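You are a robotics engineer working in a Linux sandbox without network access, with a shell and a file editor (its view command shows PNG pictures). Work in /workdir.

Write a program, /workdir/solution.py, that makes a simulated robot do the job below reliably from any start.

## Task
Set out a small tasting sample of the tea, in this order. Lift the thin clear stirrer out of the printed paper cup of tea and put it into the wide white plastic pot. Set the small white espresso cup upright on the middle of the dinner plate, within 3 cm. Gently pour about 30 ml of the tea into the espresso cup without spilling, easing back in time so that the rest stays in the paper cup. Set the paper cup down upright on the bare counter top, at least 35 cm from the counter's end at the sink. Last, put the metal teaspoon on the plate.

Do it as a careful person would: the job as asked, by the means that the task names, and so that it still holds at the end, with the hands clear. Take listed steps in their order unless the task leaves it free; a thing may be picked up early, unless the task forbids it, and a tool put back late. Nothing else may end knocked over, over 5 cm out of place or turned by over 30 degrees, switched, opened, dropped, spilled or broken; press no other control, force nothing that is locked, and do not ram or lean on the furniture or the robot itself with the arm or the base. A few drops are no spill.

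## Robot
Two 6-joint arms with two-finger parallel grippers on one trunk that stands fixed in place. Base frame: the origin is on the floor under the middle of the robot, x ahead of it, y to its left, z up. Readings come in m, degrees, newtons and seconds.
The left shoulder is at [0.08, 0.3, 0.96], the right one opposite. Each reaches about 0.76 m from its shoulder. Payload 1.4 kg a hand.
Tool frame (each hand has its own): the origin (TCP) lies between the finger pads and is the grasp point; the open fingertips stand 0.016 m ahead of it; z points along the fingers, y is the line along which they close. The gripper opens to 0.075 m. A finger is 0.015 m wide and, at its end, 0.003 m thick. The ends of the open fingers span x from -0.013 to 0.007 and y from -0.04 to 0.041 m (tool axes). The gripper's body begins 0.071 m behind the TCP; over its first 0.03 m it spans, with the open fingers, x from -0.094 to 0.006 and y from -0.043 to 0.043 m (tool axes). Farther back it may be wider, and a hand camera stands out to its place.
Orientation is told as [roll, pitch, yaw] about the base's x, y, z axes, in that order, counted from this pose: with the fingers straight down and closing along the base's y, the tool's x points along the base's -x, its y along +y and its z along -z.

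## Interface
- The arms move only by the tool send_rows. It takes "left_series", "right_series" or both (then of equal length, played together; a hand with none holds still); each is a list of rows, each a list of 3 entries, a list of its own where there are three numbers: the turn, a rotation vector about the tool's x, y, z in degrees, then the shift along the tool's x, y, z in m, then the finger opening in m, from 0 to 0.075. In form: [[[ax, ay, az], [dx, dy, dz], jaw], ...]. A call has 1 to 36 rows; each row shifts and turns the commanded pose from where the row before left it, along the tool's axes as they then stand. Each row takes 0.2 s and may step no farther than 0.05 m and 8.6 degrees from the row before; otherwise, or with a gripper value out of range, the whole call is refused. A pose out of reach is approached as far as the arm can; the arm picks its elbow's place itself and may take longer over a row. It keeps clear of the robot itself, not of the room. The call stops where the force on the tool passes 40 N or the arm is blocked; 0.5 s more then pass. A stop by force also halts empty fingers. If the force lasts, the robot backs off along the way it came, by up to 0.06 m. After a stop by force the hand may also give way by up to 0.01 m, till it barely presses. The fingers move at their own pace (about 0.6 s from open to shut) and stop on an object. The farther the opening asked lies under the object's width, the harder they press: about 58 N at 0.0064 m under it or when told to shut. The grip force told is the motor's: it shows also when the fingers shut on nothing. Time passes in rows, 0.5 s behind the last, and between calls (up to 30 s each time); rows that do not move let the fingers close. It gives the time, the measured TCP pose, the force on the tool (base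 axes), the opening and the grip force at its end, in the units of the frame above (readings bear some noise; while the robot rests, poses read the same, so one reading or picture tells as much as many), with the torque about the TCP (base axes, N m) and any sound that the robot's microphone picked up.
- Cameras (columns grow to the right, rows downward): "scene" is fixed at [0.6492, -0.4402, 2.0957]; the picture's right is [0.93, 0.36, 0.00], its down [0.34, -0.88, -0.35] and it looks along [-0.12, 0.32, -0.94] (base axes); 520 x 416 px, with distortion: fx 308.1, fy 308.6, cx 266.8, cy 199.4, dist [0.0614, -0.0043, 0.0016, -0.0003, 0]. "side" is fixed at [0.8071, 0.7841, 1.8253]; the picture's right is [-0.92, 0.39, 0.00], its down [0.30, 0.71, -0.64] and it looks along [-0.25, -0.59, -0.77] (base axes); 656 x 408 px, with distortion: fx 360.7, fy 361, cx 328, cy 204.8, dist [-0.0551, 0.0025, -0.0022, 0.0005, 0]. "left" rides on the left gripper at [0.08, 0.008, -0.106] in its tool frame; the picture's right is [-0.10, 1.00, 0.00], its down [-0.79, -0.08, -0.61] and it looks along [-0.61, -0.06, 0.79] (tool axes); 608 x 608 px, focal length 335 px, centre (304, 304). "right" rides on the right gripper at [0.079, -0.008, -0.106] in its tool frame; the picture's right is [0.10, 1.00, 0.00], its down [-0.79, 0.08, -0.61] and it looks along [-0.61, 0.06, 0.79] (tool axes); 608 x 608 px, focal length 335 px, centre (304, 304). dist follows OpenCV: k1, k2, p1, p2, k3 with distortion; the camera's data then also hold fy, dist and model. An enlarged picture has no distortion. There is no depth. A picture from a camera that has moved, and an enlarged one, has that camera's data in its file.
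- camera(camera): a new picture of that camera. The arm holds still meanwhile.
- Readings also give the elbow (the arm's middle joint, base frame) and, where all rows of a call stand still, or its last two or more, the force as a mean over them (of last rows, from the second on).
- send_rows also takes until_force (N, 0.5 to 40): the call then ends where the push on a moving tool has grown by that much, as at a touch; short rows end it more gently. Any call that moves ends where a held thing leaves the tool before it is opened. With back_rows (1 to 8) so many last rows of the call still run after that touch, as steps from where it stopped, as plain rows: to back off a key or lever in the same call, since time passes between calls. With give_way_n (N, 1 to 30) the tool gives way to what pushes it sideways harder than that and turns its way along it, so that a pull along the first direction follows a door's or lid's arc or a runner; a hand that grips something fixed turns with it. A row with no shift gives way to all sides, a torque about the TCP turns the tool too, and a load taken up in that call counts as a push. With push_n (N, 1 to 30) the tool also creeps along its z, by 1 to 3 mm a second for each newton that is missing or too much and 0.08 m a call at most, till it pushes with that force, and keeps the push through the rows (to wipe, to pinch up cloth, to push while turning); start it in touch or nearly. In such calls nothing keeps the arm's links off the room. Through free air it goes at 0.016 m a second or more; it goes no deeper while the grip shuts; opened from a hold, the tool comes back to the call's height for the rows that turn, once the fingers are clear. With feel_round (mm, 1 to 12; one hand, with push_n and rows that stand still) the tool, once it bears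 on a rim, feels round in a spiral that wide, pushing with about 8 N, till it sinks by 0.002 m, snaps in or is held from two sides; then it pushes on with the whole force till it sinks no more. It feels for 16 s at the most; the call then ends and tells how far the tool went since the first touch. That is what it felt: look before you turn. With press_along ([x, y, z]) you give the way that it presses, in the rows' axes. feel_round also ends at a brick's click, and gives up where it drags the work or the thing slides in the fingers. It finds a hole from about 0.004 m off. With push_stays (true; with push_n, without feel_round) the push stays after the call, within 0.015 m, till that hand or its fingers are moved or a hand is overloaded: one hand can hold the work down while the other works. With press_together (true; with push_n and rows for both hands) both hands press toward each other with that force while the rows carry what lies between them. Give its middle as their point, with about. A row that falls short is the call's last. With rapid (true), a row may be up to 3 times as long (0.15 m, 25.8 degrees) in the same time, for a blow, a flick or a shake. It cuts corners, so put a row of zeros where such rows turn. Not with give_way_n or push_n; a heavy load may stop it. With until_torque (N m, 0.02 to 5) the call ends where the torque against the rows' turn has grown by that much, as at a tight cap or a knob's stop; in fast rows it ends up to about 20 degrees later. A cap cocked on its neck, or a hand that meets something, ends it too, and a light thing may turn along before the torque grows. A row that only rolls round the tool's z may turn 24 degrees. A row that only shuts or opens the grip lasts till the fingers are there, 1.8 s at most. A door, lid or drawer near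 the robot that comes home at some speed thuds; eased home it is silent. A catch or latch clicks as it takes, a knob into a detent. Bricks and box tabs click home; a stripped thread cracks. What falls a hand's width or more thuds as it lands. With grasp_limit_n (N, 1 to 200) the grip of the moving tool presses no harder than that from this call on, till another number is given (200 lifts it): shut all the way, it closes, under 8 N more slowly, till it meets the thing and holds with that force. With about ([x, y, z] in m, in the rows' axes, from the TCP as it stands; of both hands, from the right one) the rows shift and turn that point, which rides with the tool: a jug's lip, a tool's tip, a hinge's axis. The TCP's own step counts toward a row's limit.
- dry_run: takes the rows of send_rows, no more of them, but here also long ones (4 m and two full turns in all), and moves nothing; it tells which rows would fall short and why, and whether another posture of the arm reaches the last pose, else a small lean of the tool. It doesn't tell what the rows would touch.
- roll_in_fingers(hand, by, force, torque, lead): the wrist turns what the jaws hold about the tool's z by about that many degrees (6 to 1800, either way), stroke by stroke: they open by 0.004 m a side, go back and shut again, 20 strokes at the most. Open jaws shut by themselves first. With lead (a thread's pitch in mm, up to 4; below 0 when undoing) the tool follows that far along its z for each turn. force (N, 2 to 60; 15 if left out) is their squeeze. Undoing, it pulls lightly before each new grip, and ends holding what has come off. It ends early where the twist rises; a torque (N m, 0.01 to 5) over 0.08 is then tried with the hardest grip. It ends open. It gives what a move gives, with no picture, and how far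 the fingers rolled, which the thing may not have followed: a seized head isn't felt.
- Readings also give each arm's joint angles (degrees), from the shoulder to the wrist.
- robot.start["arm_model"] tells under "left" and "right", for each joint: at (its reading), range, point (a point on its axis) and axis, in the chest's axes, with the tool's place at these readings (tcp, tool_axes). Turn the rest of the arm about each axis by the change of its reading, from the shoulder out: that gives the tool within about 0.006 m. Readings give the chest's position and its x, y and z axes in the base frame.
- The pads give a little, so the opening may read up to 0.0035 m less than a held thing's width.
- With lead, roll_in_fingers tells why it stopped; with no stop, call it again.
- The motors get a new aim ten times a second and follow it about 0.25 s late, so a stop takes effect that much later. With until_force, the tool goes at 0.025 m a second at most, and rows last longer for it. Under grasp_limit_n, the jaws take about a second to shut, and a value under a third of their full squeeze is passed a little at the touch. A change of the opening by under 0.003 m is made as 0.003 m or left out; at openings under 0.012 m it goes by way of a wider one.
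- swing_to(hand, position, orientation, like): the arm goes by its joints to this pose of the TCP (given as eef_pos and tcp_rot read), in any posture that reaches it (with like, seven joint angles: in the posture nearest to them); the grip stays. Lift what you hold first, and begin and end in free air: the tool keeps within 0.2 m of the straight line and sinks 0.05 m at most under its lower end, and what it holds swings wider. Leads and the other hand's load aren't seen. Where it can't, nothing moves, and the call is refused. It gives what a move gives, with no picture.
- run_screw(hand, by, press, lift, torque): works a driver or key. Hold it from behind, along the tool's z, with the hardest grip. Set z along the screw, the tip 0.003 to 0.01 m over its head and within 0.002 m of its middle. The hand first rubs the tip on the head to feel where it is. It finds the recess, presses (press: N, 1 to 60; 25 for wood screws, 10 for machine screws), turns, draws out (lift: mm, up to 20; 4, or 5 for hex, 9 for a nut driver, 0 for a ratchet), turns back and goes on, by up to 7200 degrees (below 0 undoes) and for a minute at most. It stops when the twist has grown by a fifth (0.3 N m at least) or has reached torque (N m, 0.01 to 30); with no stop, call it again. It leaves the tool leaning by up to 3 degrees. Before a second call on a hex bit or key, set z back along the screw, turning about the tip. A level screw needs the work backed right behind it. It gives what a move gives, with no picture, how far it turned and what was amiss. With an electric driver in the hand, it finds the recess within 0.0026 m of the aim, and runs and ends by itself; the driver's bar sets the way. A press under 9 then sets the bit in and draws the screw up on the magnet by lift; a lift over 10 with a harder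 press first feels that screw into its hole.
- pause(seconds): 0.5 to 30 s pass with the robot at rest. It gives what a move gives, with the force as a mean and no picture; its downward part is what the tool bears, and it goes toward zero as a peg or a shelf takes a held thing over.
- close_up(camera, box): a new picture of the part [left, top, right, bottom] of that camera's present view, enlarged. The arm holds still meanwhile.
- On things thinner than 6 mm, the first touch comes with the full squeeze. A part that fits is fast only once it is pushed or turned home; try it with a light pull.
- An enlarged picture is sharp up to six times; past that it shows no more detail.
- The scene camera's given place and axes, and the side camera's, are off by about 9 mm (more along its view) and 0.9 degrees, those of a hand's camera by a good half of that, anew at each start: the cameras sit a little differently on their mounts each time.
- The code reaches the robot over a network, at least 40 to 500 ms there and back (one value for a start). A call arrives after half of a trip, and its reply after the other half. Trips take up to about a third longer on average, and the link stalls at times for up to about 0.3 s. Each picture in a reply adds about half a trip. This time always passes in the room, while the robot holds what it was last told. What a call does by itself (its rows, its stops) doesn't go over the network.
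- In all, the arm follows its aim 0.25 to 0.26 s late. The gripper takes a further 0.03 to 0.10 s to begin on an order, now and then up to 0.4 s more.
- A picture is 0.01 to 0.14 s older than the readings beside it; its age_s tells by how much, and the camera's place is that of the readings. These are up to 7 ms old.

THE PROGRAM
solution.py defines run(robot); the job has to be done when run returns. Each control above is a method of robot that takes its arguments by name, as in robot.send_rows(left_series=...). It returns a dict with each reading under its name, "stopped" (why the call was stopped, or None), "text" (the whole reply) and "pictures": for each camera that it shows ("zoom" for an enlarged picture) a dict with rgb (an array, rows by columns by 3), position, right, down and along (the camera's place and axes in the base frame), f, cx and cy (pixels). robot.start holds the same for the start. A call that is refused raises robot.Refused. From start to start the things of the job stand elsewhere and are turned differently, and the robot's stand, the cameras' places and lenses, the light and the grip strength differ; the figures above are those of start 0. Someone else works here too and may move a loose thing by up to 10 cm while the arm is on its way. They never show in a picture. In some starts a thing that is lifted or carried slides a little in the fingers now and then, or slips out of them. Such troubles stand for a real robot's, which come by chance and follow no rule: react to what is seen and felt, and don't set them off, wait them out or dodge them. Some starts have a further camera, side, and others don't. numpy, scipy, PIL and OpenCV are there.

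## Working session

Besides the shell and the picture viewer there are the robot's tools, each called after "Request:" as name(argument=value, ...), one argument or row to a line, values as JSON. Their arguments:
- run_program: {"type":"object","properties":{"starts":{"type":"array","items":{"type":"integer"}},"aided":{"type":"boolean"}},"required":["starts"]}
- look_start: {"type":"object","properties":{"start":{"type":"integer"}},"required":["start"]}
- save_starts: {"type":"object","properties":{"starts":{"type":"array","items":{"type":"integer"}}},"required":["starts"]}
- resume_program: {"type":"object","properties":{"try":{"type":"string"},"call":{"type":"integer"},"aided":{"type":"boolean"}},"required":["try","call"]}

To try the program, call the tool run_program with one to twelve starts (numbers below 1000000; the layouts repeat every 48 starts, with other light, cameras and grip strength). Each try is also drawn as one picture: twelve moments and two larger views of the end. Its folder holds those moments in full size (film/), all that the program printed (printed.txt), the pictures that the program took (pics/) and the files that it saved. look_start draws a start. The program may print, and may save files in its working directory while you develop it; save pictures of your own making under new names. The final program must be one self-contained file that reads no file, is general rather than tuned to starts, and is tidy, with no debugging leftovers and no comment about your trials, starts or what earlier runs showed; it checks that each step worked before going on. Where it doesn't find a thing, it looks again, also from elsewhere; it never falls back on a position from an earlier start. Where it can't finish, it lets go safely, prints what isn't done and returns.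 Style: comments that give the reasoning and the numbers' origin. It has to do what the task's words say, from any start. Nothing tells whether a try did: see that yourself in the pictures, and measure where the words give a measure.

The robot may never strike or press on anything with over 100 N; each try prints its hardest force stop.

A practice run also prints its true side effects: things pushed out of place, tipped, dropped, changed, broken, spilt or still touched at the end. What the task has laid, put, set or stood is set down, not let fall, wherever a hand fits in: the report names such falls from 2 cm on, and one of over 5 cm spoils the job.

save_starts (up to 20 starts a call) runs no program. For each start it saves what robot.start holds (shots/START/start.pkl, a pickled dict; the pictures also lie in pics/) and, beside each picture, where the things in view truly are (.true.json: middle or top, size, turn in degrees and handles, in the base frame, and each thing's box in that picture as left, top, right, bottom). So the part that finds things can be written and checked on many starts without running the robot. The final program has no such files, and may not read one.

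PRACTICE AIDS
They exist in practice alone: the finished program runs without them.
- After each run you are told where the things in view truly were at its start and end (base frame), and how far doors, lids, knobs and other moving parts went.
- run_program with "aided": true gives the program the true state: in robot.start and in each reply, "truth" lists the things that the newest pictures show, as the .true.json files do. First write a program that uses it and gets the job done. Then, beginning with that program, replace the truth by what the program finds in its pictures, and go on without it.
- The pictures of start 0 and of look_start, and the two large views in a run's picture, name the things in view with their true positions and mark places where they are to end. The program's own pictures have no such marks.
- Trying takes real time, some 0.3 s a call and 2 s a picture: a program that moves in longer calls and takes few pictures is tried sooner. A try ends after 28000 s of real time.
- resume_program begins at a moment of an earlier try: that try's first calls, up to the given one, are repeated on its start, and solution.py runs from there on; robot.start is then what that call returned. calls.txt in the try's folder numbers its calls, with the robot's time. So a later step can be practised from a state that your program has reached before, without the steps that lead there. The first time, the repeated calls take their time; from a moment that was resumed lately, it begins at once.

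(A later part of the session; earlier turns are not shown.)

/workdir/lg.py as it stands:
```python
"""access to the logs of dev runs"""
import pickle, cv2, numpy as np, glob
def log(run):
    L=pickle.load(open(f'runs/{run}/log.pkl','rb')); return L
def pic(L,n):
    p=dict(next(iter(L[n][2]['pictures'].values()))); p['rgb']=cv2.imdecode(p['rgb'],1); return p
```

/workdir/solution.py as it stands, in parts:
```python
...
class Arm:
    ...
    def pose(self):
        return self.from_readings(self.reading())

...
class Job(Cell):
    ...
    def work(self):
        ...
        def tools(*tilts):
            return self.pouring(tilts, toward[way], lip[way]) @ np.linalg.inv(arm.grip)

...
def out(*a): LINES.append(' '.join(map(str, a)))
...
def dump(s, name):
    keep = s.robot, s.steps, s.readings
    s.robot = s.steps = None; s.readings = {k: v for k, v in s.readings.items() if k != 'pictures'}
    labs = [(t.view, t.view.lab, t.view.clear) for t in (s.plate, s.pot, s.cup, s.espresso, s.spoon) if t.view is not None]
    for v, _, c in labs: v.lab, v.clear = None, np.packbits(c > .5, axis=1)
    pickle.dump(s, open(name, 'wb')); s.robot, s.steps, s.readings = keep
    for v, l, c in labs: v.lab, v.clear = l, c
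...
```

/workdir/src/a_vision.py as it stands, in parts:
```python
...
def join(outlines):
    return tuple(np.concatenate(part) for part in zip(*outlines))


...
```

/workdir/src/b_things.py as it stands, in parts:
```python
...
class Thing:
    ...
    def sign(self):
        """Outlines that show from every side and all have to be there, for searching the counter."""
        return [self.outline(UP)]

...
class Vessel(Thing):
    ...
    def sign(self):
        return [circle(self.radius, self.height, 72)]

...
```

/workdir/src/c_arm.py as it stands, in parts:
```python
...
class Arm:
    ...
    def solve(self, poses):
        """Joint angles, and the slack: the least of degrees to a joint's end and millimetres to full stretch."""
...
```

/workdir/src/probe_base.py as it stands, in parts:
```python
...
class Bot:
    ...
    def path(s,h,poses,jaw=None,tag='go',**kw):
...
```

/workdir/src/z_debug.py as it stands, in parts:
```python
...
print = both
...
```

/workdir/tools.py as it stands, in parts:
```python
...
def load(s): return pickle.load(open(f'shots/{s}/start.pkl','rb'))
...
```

```bash
cd /workdir && cat > em2.py <<'E'
import pickle,sys,numpy as np
np.set_printoptions(suppress=True,linewidth=200,precision=2)
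def skew(v): return np.array([[0,-v[2],v[1]],[v[2],0,-v[0]],[-v[1],v[0],0]])
def cols(o,kind):
    R=o['R']; H=o['H']; p=R[:3,3]; A=R[:3,:3]; q=np.radians(o['q'])
    if kind=='dq': return H
    if kind=='bshift': return np.r_[np.eye(3),np.zeros((3,3))]
    if kind=='btilt': return np.r_[-skew(p-[0.06,-.3,.96]),np.eye(3)][:,:2]
    if kind=='tool': return np.block([[A,np.zeros((3,3))],[np.zeros((3,3)),A]])
    if kind=='toolr': return np.r_[np.zeros((3,3)),A]
    if kind=='toolt': return np.r_[A,np.zeros((3,3))]
    if kind=='roomr': return np.r_[np.zeros((3,3)),np.eye(3)]
    if kind=='roomrxy': return np.r_[np.zeros((3,3)),np.eye(3)][:,:2]
    if kind=='sag':
        tau=H[2]+ (H[3:].T@np.cross(A@[-.03,0,-.11],[0,0,1])); return (H*tau)[:,1:5]
    if kind=='lash': return H*np.sign(o['cmd']-o['q'])
    if kind=='gain': return H*(q-np.radians([0,0,90,40,90,0]))
    if kind=='link':
        sw=q[0]; rad=np.array([np.cos(sw),np.sin(sw),0]); up=np.array([0,0,1.]); l=[q[1],q[1]+q[2]-.24,q[1]+q[2]+q[3]]
        return np.r_[np.array([np.sin(a)*rad+np.cos(a)*up for a in l]+[rad,np.cross(up,rad)]).T,np.zeros((3,5))]
    if kind=='twist':
        sw=q[0]; rad=np.array([np.cos(sw),np.sin(sw),0]); return np.r_[np.cross(rad,p-[.06,-.3,.96]),rad][:,None]
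    if kind=='swr':
        sw=q[0]; rad=np.array([np.cos(sw),np.sin(sw),0]); return np.r_[np.zeros((3,2)),np.array([rad,np.cross([0,0,1],rad)]).T]
def go(run,kinds,show=False):
    D=pickle.load(open(f'runs/{run}/em.pkl','rb')); Q=np.diag([.001]*3+[np.radians(.25)]*3)**2
    X=[np.hstack([cols(o,k) for k in kinds]) for o in D]; W=[np.linalg.inv(np.linalg.cholesky(o['C']+Q)) for o in D]
    A=np.vstack([w@x for w,x in zip(W,X)]); b=np.concatenate([w@o['x'] for w,o in zip(W,D)])
    p=np.linalg.solve(A.T@A+np.eye(A.shape[1])/.06**2,A.T@b); r=np.array([o['x']-x@p for o,x in zip(D,X)])*[1e3,1e3,1e3,57.3,57.3,57.3]
    print(run,'%-40s'%'+'.join(kinds),'chi %.2f'%np.sqrt(np.mean((A@p-b)**2)),np.sqrt((r**2).mean(0)))
    if show:
        i=0
        for k in kinds:
            n=cols(D[0],k).shape[1]; print('    ',k,p[i:i+n]*(1000 if k in('bshift','link','toolt') else 57.3)); i+=n
if __name__=='__main__':
  for run in sys.argv[1:]:
    for ks in (['bshift'],['bshift','toolr'],['dq'],['dq','bshift'],['dq','bshift','btilt'],['dq','bshift','roomr'],['dq','bshift','tool'],['dq','bshift','sag'],['dq','bshift','btilt','sag'],['dq','bshift','btilt','toolr'],['dq','bshift','btilt','gain'],['dq','bshift','btilt','lash'],['dq','bshift','btilt','link'],['dq','bshift','btilt','twist']):
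        go(run,ks)
    go(run,['dq','bshift','btilt','toolr','toolt','sag','lash'],True)
E
python em2.py 019_start16 019_start1
```

```text
019_start16 bshift                                   chi 8.94 [5.09 7.91 5.07 4.48 2.31 1.15]
019_start16 bshift+toolr                             chi 7.68 [5.1  7.88 4.99 3.01 2.85 0.79]
019_start16 dq                                       chi 3.59 [7.47 6.15 3.48 0.44 0.42 0.25]
019_start16 dq+bshift                                chi 1.29 [1.3  1.81 1.44 0.34 0.49 0.23]
019_start16 dq+bshift+btilt                          chi 0.98 [1.17 1.66 1.18 0.2  0.3  0.2 ]
019_start16 dq+bshift+roomr                          chi 1.02 [1.29 1.62 1.41 0.2  0.29 0.19]
019_start16 dq+bshift+tool                           chi 1.05 [1.02 1.1  1.28 0.31 0.4  0.28]
019_start16 dq+bshift+sag                            chi 1.22 [1.31 1.82 1.37 0.31 0.39 0.27]
019_start16 dq+bshift+btilt+sag                      chi 0.95 [1.17 1.62 1.18 0.18 0.27 0.19]
019_start16 dq+bshift+btilt+toolr                    chi 0.92 [1.06 1.69 0.99 0.19 0.29 0.19]
019_start16 dq+bshift+btilt+gain                     chi 0.95 [1.17 1.61 1.28 0.18 0.25 0.19]
019_start16 dq+bshift+btilt+lash                     chi 0.95 [1.17 1.54 1.13 0.2  0.3  0.21]
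019_start16 dq+bshift+btilt+link                     chi 0.92 [1.15 1.51 1.06 0.2  0.29 0.19]
019_start16 dq+bshift+btilt+twist                    chi 0.97 [1.16 1.61 1.14 0.2  0.31 0.2 ]
019_start16 dq+bshift+btilt+toolr+toolt+sag+lash     chi 0.69 [0.86 0.86 0.93 0.16 0.25 0.17]
     dq [-0.55  0.28  0.31  3.49 -1.65  1.05]
     bshift [14.67 -0.11 -1.45]
     btilt [-0.12 -0.94]
     toolr [-0.19  0.08  1.05]
     toolt [-1.96 -0.08 -0.56]
     sag [-1.24 -1.04 -0.21 -3.93]
     lash [-0.06 -0.07 -0.02  0.01  0.   -0.04]
019_start1 bshift                                   chi 6.27 [1.44 2.25 1.91 2.98 1.45 2.42]
019_start1 bshift+toolr                             chi 2.07 [1.45 2.24 1.91 0.99 0.54 0.32]
019_start1 dq                                       chi 1.43 [1.39 2.62 1.37 0.5  0.3  0.31]
019_start1 dq+bshift                                chi 1.26 [0.89 2.41 1.38 0.43 0.36 0.3 ]
019_start1 dq+bshift+btilt                          chi 0.98 [0.73 2.38 1.2  0.19 0.24 0.3 ]
019_start1 dq+bshift+roomr                          chi 1.06 [0.97 2.45 1.42 0.21 0.22 0.3 ]
019_start1 dq+bshift+tool                           chi 0.99 [0.78 1.9  1.24 0.34 0.28 0.33]
019_start1 dq+bshift+sag                            chi 1.23 [0.85 2.35 1.4  0.43 0.34 0.3 ]
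019_start1 dq+bshift+btilt+sag                      chi 0.88 [0.71 2.26 1.24 0.19 0.22 0.3 ]
019_start1 dq+bshift+btilt+toolr                    chi 0.92 [0.74 2.29 1.2  0.17 0.22 0.3 ]
019_start1 dq+bshift+btilt+gain                     chi 0.91 [0.78 2.34 1.21 0.19 0.21 0.3 ]
019_start1 dq+bshift+btilt+lash                     chi 0.92 [0.65 2.28 1.2  0.18 0.23 0.28]
019_start1 dq+bshift+btilt+link                     chi 0.93 [0.82 2.3  1.19 0.19 0.24 0.3 ]
019_start1 dq+bshift+btilt+twist                    chi 0.98 [0.73 2.39 1.19 0.19 0.24 0.3 ]
019_start1 dq+bshift+btilt+toolr+toolt+sag+lash     chi 0.60 [0.54 1.63 1.07 0.16 0.22 0.28]
     dq [ 0.04  0.48  1.05  0.22  0.21 -1.99]
     bshift [2.6  2.47 1.05]
     btilt [ 0.07 -0.89]
     toolr [-0.12 -0.04 -1.98]
     toolt [-2.09 -0.71 -0.88]
     sag [-0.64  1.2  -2.22 -3.32]
     lash [-0.13 -0.02 -0.01 -0.03 -0.01  0.01]
```

```bash
cd /workdir && cp -r src src_v11 && cat ex.py; ls runs; cat tools.py; cat fake.py; cat build.py
```

```text
"""all 'examine' events of dev runs, as (run, n, name, share, pose, View)"""
import glob,re,numpy as np
from lg import *
import solution as S
def events(pattern,names):
    for f in sorted(glob.glob(f'runs/{pattern}/trace.txt')):
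        run=f.split('/')[1]; L=None; corr=None
        for l in open(f):
            m=re.match(r'\s+(\d+) examine ([a-z ]+) ([\d.]+) \[(.*)\] (\S+)',l)
            if not m: continue
            L=L or log(run); n=int(m[1]); pose=S.rigid(S.about(2,float(m[5])),np.array(m[4].split(),float))
            if L[n][0]!='close_up': continue
            if corr is None:
                o=S.Overhead.__new__(S.Overhead); o.correction=None
                k=[k for k in range(n) if L[k][0]=='close_up'][-1]
                o.close_up=lambda *a,k=k:S.View(pic(L,k)); o.gauge(S.Plate(),pose); corr=o.correction
            if m[2] in names and L[n][1]['camera']=='scene': yield run,n,m[2],float(m[3]),pose,S.View(pic(L,n)).moved(corr)
def draw(view,outline,zoom=1):
    im=cv2.resize(view.rgb[:,:,::-1].astype(np.uint8),None,fx=zoom,fy=zoom,interpolation=cv2.INTER_CUBIC)
    for u in (view.project(outline[0])+.5)*zoom-.5: cv2.circle(im,(int(u[0]*16),int(u[1]*16)),12,(0,255,0),-1,cv2.LINE_AA,4)
    return im
002_start1
005_start1
006_start1
006_start49
007_start1
007_start49
008_start1
008_start3
008_start4
008_start9
009_start0
009_start1
009_start12
009_start20
009_start23
009_start41
009_start7
009_start9
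010_start1
010_start9
011_start1
011_start16
011_start4
011_start7
012_start7
013_start7
014_start7
015_start7
016_start7
019_start1
019_start16
019_start4
import pickle, json, glob, os, numpy as np, cv2
def starts(): return sorted(int(p.split('/')[1]) for p in glob.glob('shots/*/start.pkl'))
def load(s): return pickle.load(open(f'shots/{s}/start.pkl','rb'))
def truth(s):
    T={}
    for f in glob.glob(f'shots/{s}/pics/*.true.json'):
        for t in json.load(open(f))['things']: T.setdefault(t['name'],t)
    if 'deli pot' in T: T['plastic pot']=T['deli pot']
    if 'drink stirrer' in T: T['stirrer']=T['drink stirrer']
    return T
def montage(ims,out,cols=3,w=None,labels=None):
    ims=[cv2.imread(i) if isinstance(i,str) else i for i in ims]
    ims=[cv2.cvtColor(i,cv2.COLOR_GRAY2BGR) if i.ndim==2 else i for i in ims]
    if w: ims=[cv2.resize(i,(w,int(i.shape[0]*w/i.shape[1])),interpolation=cv2.INTER_AREA if i.shape[1]>w else cv2.INTER_CUBIC) for i in ims]
    H=max(i.shape[0] for i in ims);W=max(i.shape[1] for i in ims)
    rows=(len(ims)+cols-1)//cols; M=np.zeros((rows*H,cols*W,3),np.uint8)
    for k,i in enumerate(ims):
        i=np.ascontiguousarray(i).copy()
        if labels: cv2.putText(i,str(labels[k]),(3,16),0,.55,(0,255,0),2)
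        M[k//cols*H:k//cols*H+i.shape[0],k%cols*W:k%cols*W+i.shape[1]]=i
    cv2.imwrite(out,M)
from scipy.spatial.transform import Rotation as Rot
R0=np.diag([-1.,1,-1])
def pose(r,h): return np.array(r[h+'_eef_pos']), Rot.from_euler('xyz',r[h+'_tcp_rot'],degrees=True).as_matrix()@R0
def project(p,X):
    X=np.atleast_2d(X)-p['position']; x=X@p['right']; y=X@p['down']; z=X@p['along']; x=x/z;y=y/z
    if 'dist' in p:
        k1,k2,p1,p2,k3=p['dist']; r2=x*x+y*y; k=1+k1*r2+k2*r2**2+k3*r2**3
        x,y=x*k+2*p1*x*y+p2*(r2+2*x*x), y*k+p1*(r2+2*y*y)+2*p2*x*y
    return np.c_[p['f']*x+p['cx'],p.get('fy',p['f'])*y+p['cy']]
def circ(c,r,z,n=72):
    a=np.linspace(0,2*np.pi,n,endpoint=False); return np.c_[c[0]+r*np.cos(a),c[1]+r*np.sin(a),np.full(n,z)]
def dots(im,uv,col=(0,255,0),r=1):
    for u in uv:
        if np.all(np.abs(u)<5000): cv2.circle(im,(int(round(u[0]*16)),int(round(u[1]*16))),int(r*16),col,-1,cv2.LINE_AA,4)
"""kinematic stand-in for the robot: catches exceptions and infeasible poses without pictures"""
import numpy as np, copy
from tools import *
class Fake:
    class Refused(Exception): pass
    def __init__(s,start):
        s.start=load(start); s.r={k:v for k,v in s.start.items() if k!='pictures'}; s.r['text']=''; s.rows=0; s.calls=0
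    def send_rows(s,**kw):
        for h in ('left','right'):
            if h+'_series' not in kw: continue
            p,R=pose(s.r,h); rows=kw[h+'_series']; assert 1<=len(rows)<=36
            for a,d,j in rows:
                if np.linalg.norm(a)>8.6 or np.linalg.norm(d)>.05 or not 0<=j<=.075: raise s.Refused(str((a,d,j)))
                p=p+R@d; R=R@Rot.from_rotvec(a,degrees=True).as_matrix()
            s.r=dict(s.r); s.r[h+'_eef_pos']=p.round(5).tolist(); s.r[h+'_tcp_rot']=Rot.from_matrix(R@R0).as_euler('xyz',degrees=True).round(3).tolist(); s.r[h+'_gripper_width']=j
        s.r['time_s']+=.2*len(rows)+.8; s.calls+=1
        return s.r
    def pause(s,seconds): return s.r
    def camera(s,camera): return {'pictures':{camera:s.start['pictures'][camera]},'stopped':None,'text':''}
    def close_up(s,camera,box): return {'pictures':{'zoom':s.start['pictures'][camera]},'stopped':None,'text':''}
import glob,sys
final=len(sys.argv)>1 and sys.argv[1]=='final'
s=''.join(open(f).read() for f in sorted(glob.glob('src/[a-g]_*.py')))
if final: s=''.join(l for l in s.splitlines(True) if '# DEBUG' not in l)
else: s+=open('src/z_debug.py').read()
open('solution.py','w').write(s); print(len(s.splitlines()),'lines')
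```

```bash
cd /workdir && cat > ctx.py <<'E'
"""replays a dev run through its own program and saves the context of each sighting"""
import sys,os,pickle,cv2,numpy as np,tools,lg,runpy,tempfile
def go(run):
    L=lg.log(run); start=int(run.split('start')[1]); G=runpy.run_path(f'runs/{run}/solution.py')
    class Stop(BaseException): pass
    class R:
        class Refused(Exception): pass
        def __init__(s): s.start=tools.load(start) if os.path.exists(f'shots/{start}') else None; s.n=0
        def __getattr__(s,name):
            def f(**kw):
                if s.n>=len(L) or L[s.n][0]!=name: raise Stop
                e=L[s.n]; s.n+=1; r=dict(e[2])
                if name=='send_rows': r={**e[3],**r}
                if 'pictures' in r: r['pictures']={k:{**p,'rgb':cv2.imdecode(p['rgb'],1)} for k,p in r['pictures'].items()}
                return r
            return f
    rb=R(); job=G['Job'](rb); out=[]; old=G['Arm'].sight
    def sight(arm,view,thing,others,doubt,*a):
        c=dict(n=rb.n-1,side=arm.side,anchor=thing.name,things={t.name:t.pose.copy() for t in [thing]+list(others)},load=arm.load and arm.load.name,grip=arm.grip,doubt=doubt,before=arm.pose)
        c['ok']=old(arm,view,thing,others,doubt,*a); c['after']=arm.pose; out.append(c); return c['ok']
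    G['Arm'].sight=sight; os.chdir(tempfile.mkdtemp())
    try: job.work()
    except BaseException as e: pass
    os.chdir('/workdir'); pickle.dump(out,open(f'runs/{run}/ctx.pkl','wb')); print(run,rb.n,len(L),len(out),flush=True)
for r in sys.argv[1:]: go(r)
E
(python ctx.py 011_start1 011_start7 009_start0 009_start1 009_start12 009_start20 > c1.txt 2>&1 &) ; timeout 560 python ctx.py 011_start4 011_start16 009_start23 009_start41 009_start7 009_start9 008_start3 008_start4; cat c1.txt
```

```text
While trying to pour the sample: the left arm was stopped: stopped in row 4 (left hand): the force on the tool passed its limit at 40 N (the readings are from after the stop); the commanded pose is now the measured one.
While trying to pour the sample: the paper cup cannot be tilted as it is held.
While trying to pour the sample: the left hand finds nothing under it.
While trying to pour the sample: the left arm was stopped: stopped in row 2 (left hand): the force on the tool passed its limit at 40 N (the readings are from after the stop); the commanded pose is now the measured one.
While trying to pour the sample: the paper cup cannot be tilted as it is held.
011_start4 202 202 25
While trying to set the espresso cup on the plate: the dinner plate is no longer where it was.
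While trying to set the espresso cup on the plate: the dinner plate is no longer where it was.
While trying to set the espresso cup on the plate: the dinner plate is no longer where it was.
While trying to set the espresso cup on the plate: the dinner plate is no longer where it was.
While trying to set the espresso cup on the plate: the dinner plate is no longer where it was.
011_start16 88 100 13
009_start23 147 147 22
While trying to put the teaspoon on the plate: neither arm can reach the teaspoon and take it on.
While trying to put the teaspoon on the plate: neither arm can reach the teaspoon and take it on.
While trying to put the teaspoon on the plate: neither arm can reach the teaspoon and take it on.
While trying to put the teaspoon on the plate: neither arm can reach the teaspoon and take it on.
While trying to put the teaspoon on the plate: neither arm can reach the teaspoon and take it on.
009_start41 153 153 18
While trying to set the espresso cup on the plate: the espresso cup is no longer where it was.
While trying to put the teaspoon on the plate: the teaspoon is no longer where it was.
While trying to put the teaspoon on the plate: the teaspoon is no longer where it was.
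While trying to put the teaspoon on the plate: the teaspoon is no longer where it was.
While trying to put the teaspoon on the plate: the teaspoon is no longer where it was.
009_start7 210 210 28
009_start9 153 153 22
008_start3 28 197 1
008_start4 27 185 1
011_start1 169 169 24
While trying to put the teaspoon on the plate: the teaspoon is no longer where it was.
While trying to put the teaspoon on the plate: the teaspoon is no longer where it was.
While trying to put the teaspoon on the plate: the fingers have missed the teaspoon.
While trying to put the teaspoon on the plate: the teaspoon is no longer where it was.
011_start7 219 219 29
009_start0 152 152 23
009_start1 146 146 22
While trying to put the teaspoon on the plate: the teaspoon has slipped out of the fingers.
009_start12 169 169 24
While trying to set the espresso cup on the plate: the espresso cup is no longer where it was.
009_start20 163 163 24[ WARN:0@230.684] global loadsave.cpp:1063 imwrite_ Unsupported depth image for selected encoder is fallbacked to CV_8U.
```

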